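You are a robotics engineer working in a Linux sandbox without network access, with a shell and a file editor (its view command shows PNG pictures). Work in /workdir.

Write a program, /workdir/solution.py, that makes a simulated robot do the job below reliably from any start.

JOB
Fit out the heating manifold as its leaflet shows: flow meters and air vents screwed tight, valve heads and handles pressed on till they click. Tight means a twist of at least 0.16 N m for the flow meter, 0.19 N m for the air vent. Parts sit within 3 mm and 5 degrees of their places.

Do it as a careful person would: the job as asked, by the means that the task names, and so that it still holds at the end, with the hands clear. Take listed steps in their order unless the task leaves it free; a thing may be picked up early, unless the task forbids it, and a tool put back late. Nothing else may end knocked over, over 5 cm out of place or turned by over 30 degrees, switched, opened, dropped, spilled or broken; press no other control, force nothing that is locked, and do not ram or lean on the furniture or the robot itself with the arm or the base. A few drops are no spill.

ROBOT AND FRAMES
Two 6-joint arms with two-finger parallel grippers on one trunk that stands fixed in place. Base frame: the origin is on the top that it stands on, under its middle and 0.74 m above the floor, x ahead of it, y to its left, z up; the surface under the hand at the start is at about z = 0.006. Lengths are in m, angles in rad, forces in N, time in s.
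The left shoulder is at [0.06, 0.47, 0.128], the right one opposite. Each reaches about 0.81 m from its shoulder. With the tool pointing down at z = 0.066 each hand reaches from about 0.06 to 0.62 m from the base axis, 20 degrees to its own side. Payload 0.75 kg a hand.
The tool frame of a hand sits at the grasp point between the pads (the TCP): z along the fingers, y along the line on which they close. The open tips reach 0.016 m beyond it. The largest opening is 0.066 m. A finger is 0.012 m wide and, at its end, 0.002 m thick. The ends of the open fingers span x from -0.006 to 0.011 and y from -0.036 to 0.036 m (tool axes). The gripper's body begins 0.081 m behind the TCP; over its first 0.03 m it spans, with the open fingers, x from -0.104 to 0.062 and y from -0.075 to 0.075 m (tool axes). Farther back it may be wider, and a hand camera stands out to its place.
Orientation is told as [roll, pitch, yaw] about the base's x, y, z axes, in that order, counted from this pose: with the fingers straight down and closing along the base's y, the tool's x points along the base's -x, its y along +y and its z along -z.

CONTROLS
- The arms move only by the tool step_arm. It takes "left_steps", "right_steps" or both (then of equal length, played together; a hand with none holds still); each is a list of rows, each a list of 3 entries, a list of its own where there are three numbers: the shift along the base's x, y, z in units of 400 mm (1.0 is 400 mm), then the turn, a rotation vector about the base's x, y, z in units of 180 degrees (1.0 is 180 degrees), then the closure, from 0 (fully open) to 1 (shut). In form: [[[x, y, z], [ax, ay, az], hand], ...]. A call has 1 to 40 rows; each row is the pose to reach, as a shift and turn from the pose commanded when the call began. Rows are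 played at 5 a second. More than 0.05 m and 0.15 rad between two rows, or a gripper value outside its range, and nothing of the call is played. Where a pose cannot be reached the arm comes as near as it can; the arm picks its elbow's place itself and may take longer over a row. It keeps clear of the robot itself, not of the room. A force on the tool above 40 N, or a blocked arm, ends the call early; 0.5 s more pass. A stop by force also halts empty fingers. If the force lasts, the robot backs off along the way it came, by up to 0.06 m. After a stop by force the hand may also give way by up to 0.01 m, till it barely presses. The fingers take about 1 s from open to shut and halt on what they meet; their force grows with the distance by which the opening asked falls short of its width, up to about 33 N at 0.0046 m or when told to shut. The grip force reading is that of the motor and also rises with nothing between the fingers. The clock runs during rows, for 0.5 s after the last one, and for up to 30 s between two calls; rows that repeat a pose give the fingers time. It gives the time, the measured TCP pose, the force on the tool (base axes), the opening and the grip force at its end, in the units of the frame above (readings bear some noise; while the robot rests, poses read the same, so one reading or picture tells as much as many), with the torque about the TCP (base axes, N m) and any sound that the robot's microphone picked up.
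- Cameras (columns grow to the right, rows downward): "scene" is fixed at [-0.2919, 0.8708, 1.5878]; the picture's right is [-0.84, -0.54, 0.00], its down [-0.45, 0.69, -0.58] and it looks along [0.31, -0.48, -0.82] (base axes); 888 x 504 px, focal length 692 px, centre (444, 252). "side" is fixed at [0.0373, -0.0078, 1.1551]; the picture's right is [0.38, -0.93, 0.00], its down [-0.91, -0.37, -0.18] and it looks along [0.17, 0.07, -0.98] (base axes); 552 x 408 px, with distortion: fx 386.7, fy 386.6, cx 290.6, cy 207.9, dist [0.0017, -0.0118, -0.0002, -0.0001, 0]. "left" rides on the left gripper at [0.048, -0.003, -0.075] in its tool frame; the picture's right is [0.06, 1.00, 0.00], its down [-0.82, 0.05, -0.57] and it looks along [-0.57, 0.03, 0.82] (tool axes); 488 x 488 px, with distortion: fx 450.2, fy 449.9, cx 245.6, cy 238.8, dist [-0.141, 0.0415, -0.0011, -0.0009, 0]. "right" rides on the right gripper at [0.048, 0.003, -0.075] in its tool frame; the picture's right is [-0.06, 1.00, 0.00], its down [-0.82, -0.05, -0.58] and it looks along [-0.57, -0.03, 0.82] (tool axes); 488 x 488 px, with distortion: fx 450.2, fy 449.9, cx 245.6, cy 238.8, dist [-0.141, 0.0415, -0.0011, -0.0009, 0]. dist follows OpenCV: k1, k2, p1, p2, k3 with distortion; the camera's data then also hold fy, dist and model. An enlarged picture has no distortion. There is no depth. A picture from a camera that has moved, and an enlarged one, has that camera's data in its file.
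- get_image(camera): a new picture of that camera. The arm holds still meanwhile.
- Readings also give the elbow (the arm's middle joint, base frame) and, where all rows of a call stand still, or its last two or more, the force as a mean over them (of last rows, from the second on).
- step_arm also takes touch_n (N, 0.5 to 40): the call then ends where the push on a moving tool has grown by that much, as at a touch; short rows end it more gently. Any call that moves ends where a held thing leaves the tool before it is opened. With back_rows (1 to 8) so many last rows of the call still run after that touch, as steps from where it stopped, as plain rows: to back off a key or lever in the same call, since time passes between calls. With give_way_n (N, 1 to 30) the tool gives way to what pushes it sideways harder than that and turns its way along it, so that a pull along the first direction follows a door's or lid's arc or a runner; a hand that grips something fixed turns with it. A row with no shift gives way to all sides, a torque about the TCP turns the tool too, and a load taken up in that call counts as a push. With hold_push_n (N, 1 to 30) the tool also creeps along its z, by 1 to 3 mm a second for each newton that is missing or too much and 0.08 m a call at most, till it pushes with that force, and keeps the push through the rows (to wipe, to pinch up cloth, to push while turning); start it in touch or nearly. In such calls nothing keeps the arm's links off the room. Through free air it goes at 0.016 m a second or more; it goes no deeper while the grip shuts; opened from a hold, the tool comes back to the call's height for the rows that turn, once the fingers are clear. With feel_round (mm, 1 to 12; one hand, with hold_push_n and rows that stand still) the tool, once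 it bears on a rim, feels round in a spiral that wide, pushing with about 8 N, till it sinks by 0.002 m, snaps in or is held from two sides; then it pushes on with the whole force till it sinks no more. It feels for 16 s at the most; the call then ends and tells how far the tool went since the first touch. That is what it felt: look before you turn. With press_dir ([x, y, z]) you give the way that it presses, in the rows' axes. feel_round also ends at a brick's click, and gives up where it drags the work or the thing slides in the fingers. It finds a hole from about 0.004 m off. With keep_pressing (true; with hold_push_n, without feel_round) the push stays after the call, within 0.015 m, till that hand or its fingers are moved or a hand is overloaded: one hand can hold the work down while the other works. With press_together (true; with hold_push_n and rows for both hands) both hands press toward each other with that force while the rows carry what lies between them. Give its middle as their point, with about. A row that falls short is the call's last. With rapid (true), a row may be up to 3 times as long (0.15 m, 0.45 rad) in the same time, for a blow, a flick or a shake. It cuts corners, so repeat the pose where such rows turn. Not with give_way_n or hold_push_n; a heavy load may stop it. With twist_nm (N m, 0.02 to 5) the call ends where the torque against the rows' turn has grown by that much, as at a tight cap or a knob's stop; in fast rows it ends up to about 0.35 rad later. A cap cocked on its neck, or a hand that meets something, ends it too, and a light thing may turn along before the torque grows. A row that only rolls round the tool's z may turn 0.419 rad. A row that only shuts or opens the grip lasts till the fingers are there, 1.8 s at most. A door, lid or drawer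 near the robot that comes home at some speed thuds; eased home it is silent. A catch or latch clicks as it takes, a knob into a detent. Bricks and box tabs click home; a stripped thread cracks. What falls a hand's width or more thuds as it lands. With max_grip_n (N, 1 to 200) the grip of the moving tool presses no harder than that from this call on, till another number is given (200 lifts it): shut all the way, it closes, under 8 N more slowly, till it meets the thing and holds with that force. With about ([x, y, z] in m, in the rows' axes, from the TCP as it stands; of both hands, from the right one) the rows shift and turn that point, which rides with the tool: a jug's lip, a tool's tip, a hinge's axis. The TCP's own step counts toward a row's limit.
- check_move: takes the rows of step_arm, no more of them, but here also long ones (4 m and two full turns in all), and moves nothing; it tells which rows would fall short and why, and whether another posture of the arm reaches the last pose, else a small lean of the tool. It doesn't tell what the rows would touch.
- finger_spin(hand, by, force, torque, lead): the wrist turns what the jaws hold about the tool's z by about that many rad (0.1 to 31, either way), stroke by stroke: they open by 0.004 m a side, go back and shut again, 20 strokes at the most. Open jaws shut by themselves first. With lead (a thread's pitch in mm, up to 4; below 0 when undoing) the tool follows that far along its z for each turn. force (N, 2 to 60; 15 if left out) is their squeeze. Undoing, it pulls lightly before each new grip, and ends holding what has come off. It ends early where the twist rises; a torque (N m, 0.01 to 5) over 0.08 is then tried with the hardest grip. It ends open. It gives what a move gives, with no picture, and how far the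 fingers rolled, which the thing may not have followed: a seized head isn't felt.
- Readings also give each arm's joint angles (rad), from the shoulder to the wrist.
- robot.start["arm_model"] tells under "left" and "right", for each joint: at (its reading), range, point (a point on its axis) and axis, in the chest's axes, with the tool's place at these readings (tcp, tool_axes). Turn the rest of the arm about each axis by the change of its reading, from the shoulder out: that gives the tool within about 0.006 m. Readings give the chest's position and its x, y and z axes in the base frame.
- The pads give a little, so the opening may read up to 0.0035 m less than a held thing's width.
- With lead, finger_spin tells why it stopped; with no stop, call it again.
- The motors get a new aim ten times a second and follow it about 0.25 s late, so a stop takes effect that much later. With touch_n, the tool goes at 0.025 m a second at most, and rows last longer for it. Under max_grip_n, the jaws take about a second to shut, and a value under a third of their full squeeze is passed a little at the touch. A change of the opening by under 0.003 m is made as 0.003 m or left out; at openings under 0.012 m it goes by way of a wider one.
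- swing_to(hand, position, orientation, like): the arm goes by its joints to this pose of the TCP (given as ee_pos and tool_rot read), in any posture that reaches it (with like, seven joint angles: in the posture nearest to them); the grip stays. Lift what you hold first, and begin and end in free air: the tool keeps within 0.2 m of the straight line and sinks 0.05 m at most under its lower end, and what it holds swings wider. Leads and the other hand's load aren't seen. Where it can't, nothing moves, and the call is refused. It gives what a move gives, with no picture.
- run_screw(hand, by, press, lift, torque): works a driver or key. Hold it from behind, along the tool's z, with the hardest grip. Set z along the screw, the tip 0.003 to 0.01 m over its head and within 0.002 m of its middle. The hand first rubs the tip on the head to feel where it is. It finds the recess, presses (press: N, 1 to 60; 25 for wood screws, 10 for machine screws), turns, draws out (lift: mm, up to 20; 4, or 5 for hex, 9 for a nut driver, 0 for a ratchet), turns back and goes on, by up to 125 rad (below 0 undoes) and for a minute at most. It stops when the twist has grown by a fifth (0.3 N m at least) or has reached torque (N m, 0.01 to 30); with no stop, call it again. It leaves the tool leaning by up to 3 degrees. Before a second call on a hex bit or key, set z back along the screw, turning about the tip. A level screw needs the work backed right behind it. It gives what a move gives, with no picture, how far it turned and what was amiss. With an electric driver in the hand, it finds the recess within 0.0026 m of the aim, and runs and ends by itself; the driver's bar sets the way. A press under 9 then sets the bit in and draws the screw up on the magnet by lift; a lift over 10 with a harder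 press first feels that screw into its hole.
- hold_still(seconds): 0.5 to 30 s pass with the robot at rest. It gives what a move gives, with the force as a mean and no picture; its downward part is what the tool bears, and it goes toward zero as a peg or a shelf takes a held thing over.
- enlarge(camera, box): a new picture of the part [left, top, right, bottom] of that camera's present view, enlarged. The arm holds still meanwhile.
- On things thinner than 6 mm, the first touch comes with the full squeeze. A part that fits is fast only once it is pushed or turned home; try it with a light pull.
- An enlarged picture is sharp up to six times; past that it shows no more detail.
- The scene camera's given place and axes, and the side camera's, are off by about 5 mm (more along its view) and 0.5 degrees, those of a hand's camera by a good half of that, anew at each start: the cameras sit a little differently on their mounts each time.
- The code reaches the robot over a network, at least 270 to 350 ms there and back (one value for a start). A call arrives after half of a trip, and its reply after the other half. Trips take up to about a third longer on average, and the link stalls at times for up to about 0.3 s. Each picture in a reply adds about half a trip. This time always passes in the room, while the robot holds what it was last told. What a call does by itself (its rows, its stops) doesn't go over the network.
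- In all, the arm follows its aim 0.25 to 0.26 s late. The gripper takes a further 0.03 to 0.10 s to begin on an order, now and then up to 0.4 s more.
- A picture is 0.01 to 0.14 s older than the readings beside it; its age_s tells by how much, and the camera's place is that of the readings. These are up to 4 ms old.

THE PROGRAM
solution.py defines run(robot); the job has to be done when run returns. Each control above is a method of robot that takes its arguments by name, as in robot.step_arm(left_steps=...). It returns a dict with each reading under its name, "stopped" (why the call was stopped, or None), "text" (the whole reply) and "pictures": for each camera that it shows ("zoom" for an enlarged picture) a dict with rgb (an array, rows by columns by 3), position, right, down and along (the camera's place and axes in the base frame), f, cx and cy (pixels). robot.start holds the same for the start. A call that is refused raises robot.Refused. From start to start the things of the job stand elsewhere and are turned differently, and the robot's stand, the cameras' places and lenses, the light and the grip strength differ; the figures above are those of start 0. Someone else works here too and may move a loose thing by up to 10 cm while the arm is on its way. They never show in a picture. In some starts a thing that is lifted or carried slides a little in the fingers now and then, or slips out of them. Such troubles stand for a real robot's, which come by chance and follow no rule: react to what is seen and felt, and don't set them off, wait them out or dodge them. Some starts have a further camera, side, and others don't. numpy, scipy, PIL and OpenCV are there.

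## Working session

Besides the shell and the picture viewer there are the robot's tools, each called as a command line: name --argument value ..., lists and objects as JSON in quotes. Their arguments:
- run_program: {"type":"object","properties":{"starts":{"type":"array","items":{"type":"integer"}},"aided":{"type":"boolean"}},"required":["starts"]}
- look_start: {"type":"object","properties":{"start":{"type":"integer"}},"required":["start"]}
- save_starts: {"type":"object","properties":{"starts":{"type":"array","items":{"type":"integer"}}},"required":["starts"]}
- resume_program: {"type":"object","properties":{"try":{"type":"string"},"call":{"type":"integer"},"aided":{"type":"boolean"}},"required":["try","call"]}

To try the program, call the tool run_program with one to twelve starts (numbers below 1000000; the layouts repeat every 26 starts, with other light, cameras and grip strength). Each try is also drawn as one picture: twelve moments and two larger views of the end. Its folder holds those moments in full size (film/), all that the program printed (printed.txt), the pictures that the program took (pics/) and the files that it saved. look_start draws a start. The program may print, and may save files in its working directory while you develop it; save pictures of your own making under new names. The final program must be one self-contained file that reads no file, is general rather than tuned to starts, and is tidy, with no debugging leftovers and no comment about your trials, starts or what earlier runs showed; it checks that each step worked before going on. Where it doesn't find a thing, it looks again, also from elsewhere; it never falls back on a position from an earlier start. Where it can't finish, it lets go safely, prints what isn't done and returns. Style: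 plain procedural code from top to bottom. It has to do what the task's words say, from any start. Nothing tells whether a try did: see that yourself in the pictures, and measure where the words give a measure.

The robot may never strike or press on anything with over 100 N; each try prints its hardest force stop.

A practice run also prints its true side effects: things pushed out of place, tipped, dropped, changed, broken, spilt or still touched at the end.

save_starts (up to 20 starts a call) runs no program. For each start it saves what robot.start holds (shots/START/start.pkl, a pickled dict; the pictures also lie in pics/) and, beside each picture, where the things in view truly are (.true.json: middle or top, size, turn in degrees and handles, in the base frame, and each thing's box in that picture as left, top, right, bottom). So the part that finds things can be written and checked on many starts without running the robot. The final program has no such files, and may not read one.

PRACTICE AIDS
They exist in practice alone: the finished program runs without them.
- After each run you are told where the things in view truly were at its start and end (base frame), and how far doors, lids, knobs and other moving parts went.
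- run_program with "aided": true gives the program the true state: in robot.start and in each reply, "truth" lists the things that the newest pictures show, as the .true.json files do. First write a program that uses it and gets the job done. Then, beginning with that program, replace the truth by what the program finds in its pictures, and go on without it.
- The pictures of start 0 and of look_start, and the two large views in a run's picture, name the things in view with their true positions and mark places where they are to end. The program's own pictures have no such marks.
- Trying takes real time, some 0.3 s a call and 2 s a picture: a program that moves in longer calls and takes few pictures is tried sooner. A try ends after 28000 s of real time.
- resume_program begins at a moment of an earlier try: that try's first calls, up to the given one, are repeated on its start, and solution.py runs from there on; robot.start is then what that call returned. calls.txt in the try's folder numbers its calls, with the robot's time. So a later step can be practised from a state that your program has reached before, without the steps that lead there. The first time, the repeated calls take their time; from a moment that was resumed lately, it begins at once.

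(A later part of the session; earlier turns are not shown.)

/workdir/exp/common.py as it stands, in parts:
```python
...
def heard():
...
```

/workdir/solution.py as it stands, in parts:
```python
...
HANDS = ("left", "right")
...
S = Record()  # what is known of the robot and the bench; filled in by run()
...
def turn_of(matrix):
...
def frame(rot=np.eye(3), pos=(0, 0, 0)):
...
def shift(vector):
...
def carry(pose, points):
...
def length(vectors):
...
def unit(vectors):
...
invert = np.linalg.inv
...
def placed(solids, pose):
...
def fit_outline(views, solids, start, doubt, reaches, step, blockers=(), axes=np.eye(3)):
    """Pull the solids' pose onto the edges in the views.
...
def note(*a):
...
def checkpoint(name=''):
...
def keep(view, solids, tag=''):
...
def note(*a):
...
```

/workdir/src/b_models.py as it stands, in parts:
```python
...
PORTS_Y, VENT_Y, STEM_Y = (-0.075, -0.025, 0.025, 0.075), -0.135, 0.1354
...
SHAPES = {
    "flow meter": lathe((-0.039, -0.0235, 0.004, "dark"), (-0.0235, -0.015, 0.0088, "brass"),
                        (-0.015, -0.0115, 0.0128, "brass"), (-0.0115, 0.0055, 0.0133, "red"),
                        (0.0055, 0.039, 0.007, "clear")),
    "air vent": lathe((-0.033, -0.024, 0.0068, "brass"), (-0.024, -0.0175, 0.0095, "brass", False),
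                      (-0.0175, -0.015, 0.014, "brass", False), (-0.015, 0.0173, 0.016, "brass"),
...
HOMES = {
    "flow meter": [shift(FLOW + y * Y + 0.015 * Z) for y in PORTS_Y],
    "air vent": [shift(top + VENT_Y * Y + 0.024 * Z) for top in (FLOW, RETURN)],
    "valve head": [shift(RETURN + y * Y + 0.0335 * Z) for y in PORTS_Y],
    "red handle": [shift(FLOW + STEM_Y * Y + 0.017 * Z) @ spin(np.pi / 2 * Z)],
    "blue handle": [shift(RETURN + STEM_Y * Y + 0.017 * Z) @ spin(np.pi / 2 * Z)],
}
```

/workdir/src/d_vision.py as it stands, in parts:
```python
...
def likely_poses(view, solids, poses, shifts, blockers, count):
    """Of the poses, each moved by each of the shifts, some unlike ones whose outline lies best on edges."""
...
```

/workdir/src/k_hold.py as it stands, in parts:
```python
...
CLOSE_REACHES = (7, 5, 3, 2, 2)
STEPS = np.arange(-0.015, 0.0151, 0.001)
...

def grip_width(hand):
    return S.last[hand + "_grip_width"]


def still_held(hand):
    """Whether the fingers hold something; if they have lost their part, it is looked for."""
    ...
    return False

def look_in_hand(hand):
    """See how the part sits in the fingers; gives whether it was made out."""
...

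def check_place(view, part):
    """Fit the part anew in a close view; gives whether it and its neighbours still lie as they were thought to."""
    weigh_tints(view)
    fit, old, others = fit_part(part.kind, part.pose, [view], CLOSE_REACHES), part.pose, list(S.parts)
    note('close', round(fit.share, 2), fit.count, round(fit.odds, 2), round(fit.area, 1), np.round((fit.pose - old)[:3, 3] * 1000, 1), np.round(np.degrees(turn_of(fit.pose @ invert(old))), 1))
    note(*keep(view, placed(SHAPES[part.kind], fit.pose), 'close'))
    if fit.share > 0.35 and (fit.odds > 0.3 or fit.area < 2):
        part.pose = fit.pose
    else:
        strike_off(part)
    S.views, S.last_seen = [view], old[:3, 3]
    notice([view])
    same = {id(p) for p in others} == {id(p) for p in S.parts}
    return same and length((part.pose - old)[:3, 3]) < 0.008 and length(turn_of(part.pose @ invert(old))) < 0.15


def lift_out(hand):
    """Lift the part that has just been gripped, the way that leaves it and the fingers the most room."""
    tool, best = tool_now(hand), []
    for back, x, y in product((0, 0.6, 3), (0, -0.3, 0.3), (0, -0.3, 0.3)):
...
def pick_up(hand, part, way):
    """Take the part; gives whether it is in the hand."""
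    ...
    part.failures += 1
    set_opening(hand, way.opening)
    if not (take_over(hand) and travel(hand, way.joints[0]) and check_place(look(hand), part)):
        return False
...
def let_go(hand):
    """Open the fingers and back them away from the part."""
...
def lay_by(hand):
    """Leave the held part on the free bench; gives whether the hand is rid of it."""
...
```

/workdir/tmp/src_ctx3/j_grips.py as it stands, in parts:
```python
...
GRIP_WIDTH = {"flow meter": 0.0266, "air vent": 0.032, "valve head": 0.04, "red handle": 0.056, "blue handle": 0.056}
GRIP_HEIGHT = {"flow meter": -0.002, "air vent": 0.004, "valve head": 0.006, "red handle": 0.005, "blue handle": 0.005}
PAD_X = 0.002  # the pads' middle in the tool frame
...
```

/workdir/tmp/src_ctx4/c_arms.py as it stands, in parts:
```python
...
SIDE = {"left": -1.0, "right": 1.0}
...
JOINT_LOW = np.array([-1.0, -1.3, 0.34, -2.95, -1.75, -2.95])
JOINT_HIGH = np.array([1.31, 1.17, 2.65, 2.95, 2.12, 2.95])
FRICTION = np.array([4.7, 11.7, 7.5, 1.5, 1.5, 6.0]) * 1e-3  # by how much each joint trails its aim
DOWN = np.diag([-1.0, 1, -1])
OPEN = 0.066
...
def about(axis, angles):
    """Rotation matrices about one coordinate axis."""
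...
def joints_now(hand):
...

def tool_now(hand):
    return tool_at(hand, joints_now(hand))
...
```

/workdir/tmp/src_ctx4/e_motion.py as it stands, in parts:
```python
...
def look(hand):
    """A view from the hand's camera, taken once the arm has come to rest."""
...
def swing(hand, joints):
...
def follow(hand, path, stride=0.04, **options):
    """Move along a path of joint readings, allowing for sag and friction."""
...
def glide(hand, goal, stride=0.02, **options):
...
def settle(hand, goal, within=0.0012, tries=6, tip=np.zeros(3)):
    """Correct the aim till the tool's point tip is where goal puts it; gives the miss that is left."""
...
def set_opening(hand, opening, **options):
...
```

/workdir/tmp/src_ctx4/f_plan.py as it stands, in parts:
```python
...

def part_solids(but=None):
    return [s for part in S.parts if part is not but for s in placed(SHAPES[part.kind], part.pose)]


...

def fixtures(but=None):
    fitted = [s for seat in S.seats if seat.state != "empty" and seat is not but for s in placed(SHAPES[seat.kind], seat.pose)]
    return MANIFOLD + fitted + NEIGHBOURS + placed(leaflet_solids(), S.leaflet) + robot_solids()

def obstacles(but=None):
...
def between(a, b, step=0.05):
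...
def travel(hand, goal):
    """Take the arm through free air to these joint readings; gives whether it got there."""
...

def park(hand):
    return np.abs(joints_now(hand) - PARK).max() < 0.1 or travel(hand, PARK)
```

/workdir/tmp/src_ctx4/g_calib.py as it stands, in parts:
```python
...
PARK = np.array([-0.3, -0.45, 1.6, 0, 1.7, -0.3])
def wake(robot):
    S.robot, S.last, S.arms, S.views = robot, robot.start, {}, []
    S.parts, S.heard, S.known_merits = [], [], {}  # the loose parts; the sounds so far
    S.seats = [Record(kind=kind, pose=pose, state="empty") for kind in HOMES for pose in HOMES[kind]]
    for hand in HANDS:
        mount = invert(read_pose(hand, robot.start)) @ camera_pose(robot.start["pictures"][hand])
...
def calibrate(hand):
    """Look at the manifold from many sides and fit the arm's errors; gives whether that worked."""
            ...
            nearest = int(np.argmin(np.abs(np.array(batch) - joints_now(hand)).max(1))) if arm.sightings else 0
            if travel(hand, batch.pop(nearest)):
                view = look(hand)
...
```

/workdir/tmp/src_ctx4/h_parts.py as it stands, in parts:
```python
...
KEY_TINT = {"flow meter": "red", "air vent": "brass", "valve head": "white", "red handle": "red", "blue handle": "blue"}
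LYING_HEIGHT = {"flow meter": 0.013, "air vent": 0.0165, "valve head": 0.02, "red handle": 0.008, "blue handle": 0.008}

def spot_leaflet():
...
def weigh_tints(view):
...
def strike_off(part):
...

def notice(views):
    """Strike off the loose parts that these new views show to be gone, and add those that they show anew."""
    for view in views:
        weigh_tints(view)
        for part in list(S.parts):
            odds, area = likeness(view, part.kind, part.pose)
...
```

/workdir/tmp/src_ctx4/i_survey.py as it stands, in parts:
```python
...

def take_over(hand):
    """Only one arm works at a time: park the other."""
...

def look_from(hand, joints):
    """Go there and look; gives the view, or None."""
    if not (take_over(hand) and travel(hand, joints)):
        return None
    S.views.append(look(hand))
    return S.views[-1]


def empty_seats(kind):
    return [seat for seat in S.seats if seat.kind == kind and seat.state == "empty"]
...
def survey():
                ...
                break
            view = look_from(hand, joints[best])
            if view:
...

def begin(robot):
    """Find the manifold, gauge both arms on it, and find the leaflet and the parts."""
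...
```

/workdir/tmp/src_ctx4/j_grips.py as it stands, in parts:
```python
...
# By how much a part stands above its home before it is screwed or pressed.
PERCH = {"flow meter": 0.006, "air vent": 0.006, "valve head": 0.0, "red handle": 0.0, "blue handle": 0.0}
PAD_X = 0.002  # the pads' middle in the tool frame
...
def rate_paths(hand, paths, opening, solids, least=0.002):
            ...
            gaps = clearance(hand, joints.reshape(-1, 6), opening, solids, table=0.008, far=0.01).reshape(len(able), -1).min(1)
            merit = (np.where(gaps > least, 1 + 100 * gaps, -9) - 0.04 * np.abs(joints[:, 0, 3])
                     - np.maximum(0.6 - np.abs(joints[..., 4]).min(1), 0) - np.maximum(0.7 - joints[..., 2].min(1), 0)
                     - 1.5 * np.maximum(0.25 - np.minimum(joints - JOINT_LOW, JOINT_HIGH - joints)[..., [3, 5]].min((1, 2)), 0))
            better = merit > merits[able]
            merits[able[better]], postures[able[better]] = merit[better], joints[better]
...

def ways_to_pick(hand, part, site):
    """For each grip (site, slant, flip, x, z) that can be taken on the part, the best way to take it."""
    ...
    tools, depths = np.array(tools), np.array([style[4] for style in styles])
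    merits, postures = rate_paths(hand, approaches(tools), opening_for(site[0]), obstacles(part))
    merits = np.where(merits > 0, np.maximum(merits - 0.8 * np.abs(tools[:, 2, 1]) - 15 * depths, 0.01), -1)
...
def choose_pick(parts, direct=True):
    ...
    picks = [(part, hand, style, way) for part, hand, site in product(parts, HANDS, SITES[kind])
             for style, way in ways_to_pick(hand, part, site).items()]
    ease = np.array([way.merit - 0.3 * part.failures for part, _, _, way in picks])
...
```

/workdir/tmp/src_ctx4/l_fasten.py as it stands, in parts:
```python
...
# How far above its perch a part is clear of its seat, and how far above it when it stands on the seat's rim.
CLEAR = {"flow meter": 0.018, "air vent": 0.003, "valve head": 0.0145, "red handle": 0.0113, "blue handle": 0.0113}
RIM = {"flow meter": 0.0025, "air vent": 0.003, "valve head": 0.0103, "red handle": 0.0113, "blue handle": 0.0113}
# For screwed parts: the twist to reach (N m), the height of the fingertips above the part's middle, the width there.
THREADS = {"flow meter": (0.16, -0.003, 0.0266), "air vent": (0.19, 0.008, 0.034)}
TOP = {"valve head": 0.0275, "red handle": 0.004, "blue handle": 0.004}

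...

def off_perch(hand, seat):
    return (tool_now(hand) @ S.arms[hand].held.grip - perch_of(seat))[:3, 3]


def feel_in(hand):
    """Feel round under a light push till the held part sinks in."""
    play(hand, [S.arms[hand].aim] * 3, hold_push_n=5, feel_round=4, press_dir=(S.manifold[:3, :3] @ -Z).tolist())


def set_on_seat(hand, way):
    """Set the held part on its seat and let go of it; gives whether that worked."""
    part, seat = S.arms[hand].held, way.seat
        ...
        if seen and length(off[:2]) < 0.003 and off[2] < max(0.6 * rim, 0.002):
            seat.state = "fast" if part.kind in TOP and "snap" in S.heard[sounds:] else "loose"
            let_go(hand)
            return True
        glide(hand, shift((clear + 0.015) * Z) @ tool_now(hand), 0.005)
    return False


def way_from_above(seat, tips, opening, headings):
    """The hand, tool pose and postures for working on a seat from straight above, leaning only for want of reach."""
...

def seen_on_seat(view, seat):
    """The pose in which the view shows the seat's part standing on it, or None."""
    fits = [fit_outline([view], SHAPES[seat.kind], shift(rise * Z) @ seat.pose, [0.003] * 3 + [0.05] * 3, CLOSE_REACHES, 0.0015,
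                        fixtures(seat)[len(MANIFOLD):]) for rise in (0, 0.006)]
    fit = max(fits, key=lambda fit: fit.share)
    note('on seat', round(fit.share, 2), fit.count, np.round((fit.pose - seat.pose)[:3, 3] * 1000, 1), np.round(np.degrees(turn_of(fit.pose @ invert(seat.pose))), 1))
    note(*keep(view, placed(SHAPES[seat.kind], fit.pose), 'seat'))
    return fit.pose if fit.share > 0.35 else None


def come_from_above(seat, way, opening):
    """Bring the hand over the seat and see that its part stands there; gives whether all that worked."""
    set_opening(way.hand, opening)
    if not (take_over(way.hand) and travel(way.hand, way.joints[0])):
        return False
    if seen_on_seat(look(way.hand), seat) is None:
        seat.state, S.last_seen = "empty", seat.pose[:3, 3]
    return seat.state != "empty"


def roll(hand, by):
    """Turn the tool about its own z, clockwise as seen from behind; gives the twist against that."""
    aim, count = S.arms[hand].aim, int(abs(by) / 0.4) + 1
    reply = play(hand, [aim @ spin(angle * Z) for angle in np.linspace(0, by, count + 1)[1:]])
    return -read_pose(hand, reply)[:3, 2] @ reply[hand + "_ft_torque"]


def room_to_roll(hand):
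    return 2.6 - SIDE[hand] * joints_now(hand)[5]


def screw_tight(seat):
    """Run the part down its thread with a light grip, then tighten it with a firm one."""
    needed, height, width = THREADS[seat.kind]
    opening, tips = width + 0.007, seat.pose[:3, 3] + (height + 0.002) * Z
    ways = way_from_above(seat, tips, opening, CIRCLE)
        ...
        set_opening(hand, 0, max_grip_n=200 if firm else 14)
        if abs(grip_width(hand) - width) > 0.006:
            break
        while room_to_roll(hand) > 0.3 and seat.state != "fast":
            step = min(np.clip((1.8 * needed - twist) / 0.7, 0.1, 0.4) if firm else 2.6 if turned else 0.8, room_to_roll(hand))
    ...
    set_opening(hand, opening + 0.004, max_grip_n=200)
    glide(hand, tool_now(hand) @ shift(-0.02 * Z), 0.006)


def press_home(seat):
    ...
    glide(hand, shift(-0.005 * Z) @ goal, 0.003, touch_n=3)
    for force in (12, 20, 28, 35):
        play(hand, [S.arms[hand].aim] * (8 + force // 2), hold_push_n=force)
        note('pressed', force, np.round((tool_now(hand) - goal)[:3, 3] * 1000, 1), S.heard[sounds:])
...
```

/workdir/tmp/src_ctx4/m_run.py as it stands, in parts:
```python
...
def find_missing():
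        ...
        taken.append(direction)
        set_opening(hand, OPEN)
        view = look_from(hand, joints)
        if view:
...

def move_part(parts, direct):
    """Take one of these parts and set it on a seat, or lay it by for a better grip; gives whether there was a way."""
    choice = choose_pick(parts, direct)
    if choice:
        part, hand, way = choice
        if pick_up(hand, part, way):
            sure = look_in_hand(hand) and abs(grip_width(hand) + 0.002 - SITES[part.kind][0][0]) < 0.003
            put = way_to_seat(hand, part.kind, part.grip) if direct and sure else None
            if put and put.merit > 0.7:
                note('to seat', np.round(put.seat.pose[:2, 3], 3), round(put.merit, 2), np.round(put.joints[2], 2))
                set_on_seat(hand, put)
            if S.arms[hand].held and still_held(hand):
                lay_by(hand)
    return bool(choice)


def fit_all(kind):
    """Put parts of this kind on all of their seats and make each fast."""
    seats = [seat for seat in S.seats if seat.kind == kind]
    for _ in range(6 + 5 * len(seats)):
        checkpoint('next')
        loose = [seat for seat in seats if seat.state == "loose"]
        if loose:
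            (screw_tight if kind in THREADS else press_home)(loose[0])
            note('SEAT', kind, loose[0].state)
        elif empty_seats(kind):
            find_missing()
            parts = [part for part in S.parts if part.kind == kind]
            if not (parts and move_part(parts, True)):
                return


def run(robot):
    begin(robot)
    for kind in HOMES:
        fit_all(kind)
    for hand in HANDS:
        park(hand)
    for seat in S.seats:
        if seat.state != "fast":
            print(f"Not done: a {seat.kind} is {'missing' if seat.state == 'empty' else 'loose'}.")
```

```bash
cd /workdir; cat > tmp/ed.py <<'E'
def sub(f,a,b):
    f='/workdir/src/'+f; s=open(f).read(); assert s.count(a)==1,(f,s.count(a),a); open(f,'w').write(s.replace(a,b))
def cut(f,a,b,new):
    f='/workdir/src/'+f; s=open(f).read(); i=s.index(a); j=s.index(b,i) if b else len(s); open(f,'w').write(s[:i]+new+s[j:])
E
python3 - <<'E'
exec(open('/workdir/tmp/ed.py').read())
sub('b_models.py','FLOW + STEM_Y * Y + 0.017 * Z','FLOW + STEM_Y * Y + 0.019 * Z')
sub('b_models.py','RETURN + STEM_Y * Y + 0.017 * Z','RETURN + STEM_Y * Y + 0.019 * Z')
sub('c_arms.py','def tool_now(hand):','def grip_width(hand):\n    return S.last[hand + "_grip_width"]\n\n\ndef tool_now(hand):')
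sub('e_motion.py','S.last[hand + "_grip_width"]','grip_width(hand)')
sub('f_plan.py','S.last[hand + "_grip_width"]','grip_width(hand)')
sub('f_plan.py','''def fixtures(but=None):
    fitted = [s for seat in S.seats if seat.state != "empty" and seat is not but for s in placed(SHAPES[seat.kind], seat.pose)]
''','''def fixtures(but=None):
    fitted = solids_of(seat for seat in S.seats if seat.state != "empty" and seat is not but)
''')
sub('f_plan.py','''def part_solids(but=None):
    return [s for part in S.parts if part is not but for s in placed(SHAPES[part.kind], part.pose)]
''','''def solids_of(parts):
    return [solid for part in parts for solid in placed(SHAPES[part.kind], part.pose)]


def part_solids(but=None):
    return solids_of(part for part in S.parts if part is not but)
''')
cut('f_plan.py','def park(hand):',None,'''def park(hand):
    return np.abs(joints_now(hand) - PARK).max() < 0.1 or travel(hand, PARK)


def arrive(hand, joints, opening):
    """Park the other arm, go there and have the fingers at this opening; gives whether that worked."""
    if opening < grip_width(hand) - 0.002:
        set_opening(hand, opening)
    if not (park(HANDS[hand == "left"]) and travel(hand, joints)):
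        return False
    if opening > grip_width(hand) + 0.002:
        set_opening(hand, opening)
    return True


''')
sub('g_calib.py','''    S.parts, S.heard, S.known_merits = [], [], {}  # the loose parts; the sounds so far
''','''    S.parts, S.heard, S.known_merits = [], [], {}  # the loose parts; the sounds so far
    S.last_seen = np.zeros(3)  # where a part that is missing was last seen
''')
sub('g_calib.py','if travel(hand, batch.pop(nearest)):','if arrive(hand, batch.pop(nearest), OPEN):')
cut('h_parts.py','def notice(views):','    seeds = ','''def notice(views):
    """Add the loose parts that these new views show for the first time."""
    for view in views:
        weigh_tints(view)
''')
cut('i_survey.py','def take_over','def empty_seats','''def look_from(hand, joints):
    """Go there and look; gives the view, or None."""
    if not arrive(hand, joints, OPEN):
        return None
    S.views.append(look(hand))
    return S.views[-1]


''')
cut('i_survey.py','def begin(robot):',None,'''def get_bearings():
    """Find the manifold, gauge both arms on it, and find the leaflet; gives whether all that worked."""
    for hand in HANDS:
        swing(hand, PARK)
    cameras = [camera for camera in ("scene", "side") if camera in S.last_pictures] * 2
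    S.manifold = next((pose for pose in map(spot_manifold, cameras) if pose is not None), None)
    if S.manifold is None:
        return False
    S.leaflet = shift((0.09, 0.03, 0))  # as near as it can stand, till it has been seen
    for hand in HANDS:
        S.arms[hand].base = invert(S.manifold)
    for hand in HANDS:
        if not calibrate(hand):
            return False
        joints, directions, _ = stations_for(hand, np.array([0.07, 0.03 - 0.2 * SIDE[hand], 0.09]), (0.25, 0.3), 0.04)
        if len(joints):
            look_from(hand, joints[(directions @ unit(np.array([-0.6, 0, 0.8]))).argmax()])
    S.manifold[:3, 3] = np.mean([invert(S.arms[hand].base)[:3, 3] for hand in HANDS], 0)
    S.leaflet = spot_leaflet()
    note('leaflet', S.leaflet[:2, 3], turn_of(S.leaflet)[2])
    S.cells = bench_cells()
    return True


def find_parts():
    for view in S.views:
        weigh_tints(view)
    notice(S.views)
    survey()
    checkpoint('surveyed')


'''.replace('S.last_pictures','S.robot.start["pictures"]'))

f='j_grips.py'
sub(f,'"red handle": 0.0, "blue handle": 0.0}','"red handle": 0.001, "blue handle": 0.001}')
sub(f,'''            merit = (np.where(gaps > least, 1 + 100 * gaps, -9) - 0.04 * np.abs(joints[:, 0, 3])
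                     - np.maximum(0.6 - np.abs(joints[..., 4]).min(1), 0) - np.maximum(0.7 - joints[..., 2].min(1), 0)
                     - 1.5 * np.maximum(0.25 - np.minimum(joints - JOINT_LOW, JOINT_HIGH - joints)[..., [3, 5]].min((1, 2)), 0))
''','''            room = np.minimum(joints - JOINT_LOW, JOINT_HIGH - joints).min(1) / JOINT_ROOM
            merit = (np.where(gaps > least, 1 + 100 * gaps, -9) - 0.04 * np.abs(joints[:, 0, 3])
                     - np.maximum(0.6 - np.abs(joints[..., 4]).min(1), 0) - 0.4 * np.maximum(1 - room.min(1), 0))
''')
sub('c_arms.py','FRICTION = ','JOINT_ROOM = np.array([0.06, 0.08, 0.36, 0.25, 0.12, 0.25])  # how far from these it is best to keep\nFRICTION = ')
sub(f,'def ways_to_pick(hand, part, site):','def ways_to_pick(hand, part, site, solids):')
sub(f,'opening_for(site[0]), obstacles(part))','opening_for(site[0]), solids)')
sub(f,'ways_to_pick(hand, part, site).items()]','ways_to_pick(hand, part, site, obstacles(part)).items()]')

f='k_hold.py'
cut(f,'def grip_width','def still_held','')
cut(f,'def check_place','def lift_out','''def check_place(view, part):
    """Fit the part anew in a close view; gives whether it and its neighbours lie as they were thought to."""
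    weigh_tints(view)
    old, count = part.pose, len(S.parts)
    turned = shift(old[:3, 3]) @ frame(about(2, np.linspace(-0.3, 0.3, 9))) @ frame(old[:3, :3])
    starts = likely_poses(view, SHAPES[part.kind], turned, np.array(list(product(STEPS, STEPS, [0]))), obstacles(part), 7)
    fit = max((fit_part(part.kind, start, [view], CLOSE_REACHES) for start in [old] + starts),
              key=lambda fit: fit.share * fit.count ** 0.3 * (2 + fit.odds))
    note('close', round(fit.share, 2), fit.count, round(fit.odds, 2), round(fit.area, 1), np.round((fit.pose - old)[:3, 3] * 1000, 1), np.round(np.degrees(turn_of(fit.pose @ invert(old))), 1))
    note(*keep(view, placed(SHAPES[part.kind], fit.pose), 'close'))
    S.views, S.last_seen, part.pose = [view], old[:3, 3], fit.pose
    there = fit.share > 0.35 and (fit.odds > 0.3 or fit.area < 2)
    if not there:
        strike_off(part)
    notice([view])
    return there and len(S.parts) == count and length((fit.pose - old)[:3, 3]) < 0.008 and length(turn_of(fit.pose @ invert(old))) < 0.15


''')
sub(f,'''    set_opening(hand, way.opening)
    if not (take_over(hand) and travel(hand, way.joints[0]) and check_place(look(hand), part)):''','''    if not (arrive(hand, way.joints[0], way.opening) and check_place(look(hand), part)):''')

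f='l_fasten.py'
sub(f,'"red handle": 0.0113, "blue handle": 0.0113}\nRIM','"red handle": 0.009, "blue handle": 0.009}\nRIM')
sub(f,'"red handle": 0.0113, "blue handle": 0.0113}','"red handle": 0.008, "blue handle": 0.008}')
sub(f,'"red handle": 0.004, "blue handle": 0.004}','"red handle": 0.005, "blue handle": 0.005}')
cut(f,'def off_perch','def feel_in','''def off_perch(hand, seat):
    return (tool_now(hand) @ S.arms[hand].held.grip - perch_of(seat))[:3, 3]


def rests_on(seat, pose):
    """Whether a part in this pose has gone onto or into the seat."""
    off = carry(pose, -0.015 * Z) - carry(perch_of(seat), -0.015 * Z)
    return length(off[:2]) < 0.0035 and -0.004 - PERCH[seat.kind] < off[2] < max(0.55 * RIM[seat.kind], 0.002) and pose[2, 2] > 0.98


''')
cut(f,'def set_on_seat','def way_from_above','''def lower_onto(hand, seat):
    """From above the seat, lower the held part till it touches; gives whether the arm can."""
    part, clear, rim = S.arms[hand].held, CLEAR[seat.kind], RIM[seat.kind]
    for height in (clear + 0.012, clear + 0.006):
        goal, foot = upright_tool(hand, seat), carry(part.grip, -0.02 * Z)
        if rate_puts(hand, part.width, goal[None])[0][0] < 0:
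            note('no longer fits')
            return False
        glide(hand, shift(height * Z) @ goal, 0.008, touch_n=10)
        if height > clear + 0.01 and not look_in_hand(hand):
            return False
    settle(hand, shift(height * Z) @ goal, 0.001, 5, foot)
    if clear > rim + 0.005:
        glide(hand, shift((rim + 0.005) * Z) @ goal, 0.004, touch_n=4)
        settle(hand, shift((rim + 0.005) * Z) @ goal, 0.001, 5, foot)
    note('above', np.round(off_perch(hand, seat) * 1000, 1))
    checkpoint('above seat')
    glide(hand, shift(-0.005 * Z) @ goal, 0.002, touch_n=4)
    note('touch', np.round(off_perch(hand, seat) * 1000, 1))
    return True


def set_on_seat(hand):
    """Set the held part on a seat and let go of it; gives whether that worked."""
    part, sounds = S.arms[hand].held, len(S.heard)
    for _ in range(4):
        way = way_to_seat(hand, part.kind, part.grip)
        if not (way and way.merit > 0.6 and travel(hand, way.joints[0]) and look_in_hand(hand)):
            return False
        note('to seat', np.round(way.seat.pose[:2, 3], 3), round(way.merit, 2), np.round(way.joints[2], 2))
        if lower_onto(hand, way.seat):
            if look_in_hand(hand) and not rests_on(way.seat, tool_now(hand) @ part.grip):
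                feel_in(hand)
                note('felt', np.round(off_perch(hand, way.seat) * 1000, 1))
                look_in_hand(hand)
            if still_held(hand) and rests_on(way.seat, tool_now(hand) @ part.grip):
                note('rests', np.round(off_perch(hand, way.seat) * 1000, 1))
                way.seat.state = "fast" if part.kind in TOP and "snap" in S.heard[sounds:] else "loose"
                let_go(hand)
                return True
            glide(hand, shift((CLEAR[part.kind] + 0.02) * Z) @ tool_now(hand), 0.005)
        if not still_held(hand):
            break
    return False


''')
cut(f,'def seen_on_seat','def roll(','''def seen_on_seat(view, seat):
    """The pose in which the view clearly shows the seat's part on or near it, or None."""
    solids, blockers = SHAPES[seat.kind], fixtures(seat)
    shifts = np.array(list(product(STEPS[9:-9], STEPS[9:-9], STEPS[::3] + 0.009)))
    fits = [fit_outline([view], solids, start, [0.003] * 3 + [0.05] * 3, CLOSE_REACHES, 0.0015, blockers)
            for start in [perch_of(seat), seat.pose] + likely_poses(view, solids, perch_of(seat)[None], shifts, blockers, 4)]
    fit = max(fits, key=lambda fit: fit.share * fit.count ** 0.3)
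    note('on seat', round(fit.share, 2), fit.count, np.round((fit.pose - seat.pose)[:3, 3] * 1000, 1), np.round(np.degrees(turn_of(fit.pose @ invert(seat.pose))), 1))
    note(*keep(view, placed(SHAPES[seat.kind], fit.pose), 'seat'))
    return fit.pose if fit.share > 0.5 and fit.count > 80 else None


def come_from_above(seat, way, opening):
    """Bring the hand over the seat; gives whether it got there and the part was not seen to stand amiss."""
    if not arrive(way.hand, way.joints[0], opening):
        return False
    pose = seen_on_seat(look(way.hand), seat)
    if pose is not None and not rests_on(seat, shift(-0.002 * Z) @ pose):
        note('amiss')
        S.parts.append(Record(kind=seat.kind, pose=pose, failures=0))
        seat.state = "empty"
    return seat.state != "empty"


def find_seat_empty(seat):
    note('seat is empty')
    seat.state, S.last_seen = "empty", seat.pose[:3, 3]


def go_back_up(way):
    now = joints_now(way.hand)
    follow(way.hand, between(now, np.append(way.joints[0, :5], now[5])), 0.01)


''')
sub(f,'''        if abs(grip_width(hand) - width) > 0.006:
            break
''','''        if grip_width(hand) < 0.005:
            find_seat_empty(seat)
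        if abs(grip_width(hand) - width) > 0.006:
            break
''')
sub(f,'''    glide(hand, tool_now(hand) @ shift(-0.02 * Z), 0.006)
''','''    go_back_up(way)
''')
sub(f,'''    for force in (12, 20, 28, 35):
''','''    note('top', np.round((tool_now(hand) - goal)[:3, 3] * 1000, 1), bool(S.last["stopped"]))
    for force in (12, 20, 28, 35):
''')
sub(f,'''            seat.state = "fast"
            break
    glide(hand, shift(0.03 * Z) @ goal, 0.008)
''','''            seat.state = "fast"
        elif (tool_now(hand) - goal)[2, 3] < -0.008 - 0.0002 * force:
            find_seat_empty(seat)
        if seat.state != "loose":
            break
    go_back_up(way)
''')

cut('m_run.py','        set_opening(hand, OPEN)\n','        view = look_from','')
cut('m_run.py','def move_part',None,'''def move_part(parts, direct):
    """Take one of these parts and set it on a seat, or lay it by for a better grip; gives whether there was a way."""
    choice = choose_pick(parts, direct) if parts else None
    if choice:
        part, hand, way = choice
        if pick_up(hand, part, way):
            if look_in_hand(hand) and direct and abs(grip_width(hand) + 0.002 - SITES[part.kind][0][0]) < 0.003:
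                set_on_seat(hand)
            rid_hand(hand)
    return bool(choice)


def rid_hand(hand):
    for _ in range(3):
        if S.arms[hand].held and still_held(hand):
            lay_by(hand)


def hemmed_in(part):
    """Whether the parts that get fitted before this one would leave no good way to take it."""
    rank = list(HOMES).index
    solids = fixtures() + solids_of([seat for seat in S.seats if rank(seat.kind) <= rank(part.kind)]
                                    + [other for other in S.parts if other is not part and rank(other.kind) >= rank(part.kind)])
    merit = max((way.merit for hand, site in product(HANDS, SITES[part.kind]) for way in ways_to_pick(hand, part, site, solids).values()), default=0)
    note('later', part.kind, np.round(part.pose[:3, 3] * 1000), round(merit, 2))
    return merit < 1.2


def clear_ahead():
    """Move the parts that lie in tight places to the free bench, while there is room to reach them."""
    for _ in range(6):
        tight = [part for part in S.parts if length(part.pose[:2, 3] * [1, 0.6]) < 0.16 and hemmed_in(part)]
        if not any(move_part([part], False) for part in tight):
            return
        find_missing()


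def fit_all(kind):
    """Put parts of this kind on all of their seats and make each fast; gives whether that worked."""
    seats, fresh_looks = [seat for seat in S.seats if seat.kind == kind], 0
    for _ in range(14 + 5 * len(seats)):
        checkpoint('next')
        loose = [seat for seat in seats if seat.state == "loose"]
        if any(S.arms[hand].held for hand in HANDS) or fresh_looks > 2:
            break
        if loose:
            (screw_tight if kind in THREADS else press_home)(loose[0])
            note('SEAT', kind, loose[0].state)
        elif empty_seats(kind):
            if sum(part.kind == kind for part in S.parts) < len(empty_seats(kind)):
                find_missing()
            if not move_part([part for part in S.parts if part.kind == kind], True):
                note('look afresh')
                S.parts, fresh_looks = [], fresh_looks + 1
    return all(seat.state == "fast" for seat in seats)


def run(robot):
    wake(robot)
    try:
        if get_bearings():
            find_parts()
            clear_ahead()
            for kind in HOMES:
                if not fit_all(kind):
                    break
            for hand in HANDS:
                rid_hand(hand)
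                park(hand)
        else:
            print("The manifold could not be made out.")
    except robot.Refused as refusal:
        print("The robot refused a move:", refusal)
    for seat in S.seats:
        if seat.state != "fast":
            print(f"Not done: a {seat.kind} is {'missing' if seat.state == 'empty' else 'loose'}.")


''')
E
grep -n take_over src/*.py; touch exp/full.py; python3 build.py full; python3 -m pyflakes solution.py 2>&1 | head
cat > dev/log.sh <<'E'
#!/bin/bash
# log.sh RUNPREFIX [from] [to] [pattern-to-drop]
f=$(ls -d /workdir/runs/$1* | head -1)/log.txt
grep -v '  > ' $f | grep -v checkpoint | awk -F'[][]' -v a=${2:-0} -v b=${3:-99999} '$2>=a && $2<=b' | grep -Ev "\] (${4:-sight|gauge})" | sed 's/  */ /g; s/\[ /[/g; s/ \]/]/g' | cut -c1-150
E
chmod +x dev/log.sh
```

```text
1866 lines
python3.13: No module named pyflakes
```

run_program --starts '[27]'

```text
start 27: the program ran to its end; ended at 1276 s after 643 calls; force stops 0; side effects: mf head3 is still touched; picture: runs/031_start27/film.png
truly, at the start (base frame, m): flow meter middle [0.177, -0.243, 0.013], turned -125.0 degrees; flow meter middle [0.212, 0.035, 0.013], turned 89.0 degrees; flow meter middle [0.096, 0.04, 0.013], turned -123.0 degrees; flow meter middle [0.314, -0.262, 0.013], turned -125.0 degrees; air vent middle [0.384, -0.09, 0.016], turned -72.0 degrees; air vent middle [0.479, 0.039, 0.017], turned 170.0 degrees; valve head middle [0.156, 0.14, 0.02], turned 83.0 degrees; valve head middle [0.47, 0.206, 0.02], turned -44.0 degrees; valve head middle [0.179, 0.361, 0.02], turned -1.0 degrees; valve head middle [0.338, 0.351, 0.02], turned 167.0 degrees; valve handle middle [0.076, 0.333, 0.008], turned 93.0 degrees; valve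 handle middle [0.341, 0.421, 0.008], turned 146.0 degrees; manifold leaflet middle [0.614, 0.105, 0.133], turned -90.0 degrees; consumer unit cover middle [0.355, -0.43, 0.013], turned -90.0 degrees
truly, at the end (base frame, m): flow meter middle [0.39, 0.12, 0.123], turned -6.0 degrees; flow meter middle [0.39, 0.07, 0.123], turned 59.0 degrees; flow meter middle [0.39, 0.17, 0.123], turned 105.0 degrees; flow meter middle [0.39, 0.02, 0.123], turned -95.0 degrees; air vent middle [0.39, -0.04, 0.132], turned 144.0 degrees; air vent middle [0.3, -0.04, 0.098], turned 110.0 degrees; valve head middle [0.156, 0.14, 0.02], turned 83.0 degrees; valve head middle [0.47, 0.206, 0.02], turned -44.0 degrees; valve head middle [0.179, 0.361, 0.02], turned -1.0 degrees; valve head middle [0.303, 0.166, 0.109], turned 101.0 degrees; valve handle middle [0.076, 0.333, 0.008], turned 93.0 degrees; valve handle middle [0.341, 0.421, 0.008], turned 146.0 degrees; manifold leaflet middle [0.614, 0.105, 0.133], turned -90.0 degrees; cable grommet middle [0.21, -0.54, 0.023], turned -90.0 degrees; cable grommet middle [0.21, -0.6, 0.023], turned -90.0 degrees; cable grommet middle [0.21, -0.48, 0.023], turned -90.0 degrees
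The robot refused a move: 35 is not a number from 1 to 30
Not done: a valve head is missing.
Not done: a valve head is missing.
Not done: a valve head is missing.
Not done: a valve head is loose.
Not done: a red handle is missing.
Not done: a blue handle is missing.
```

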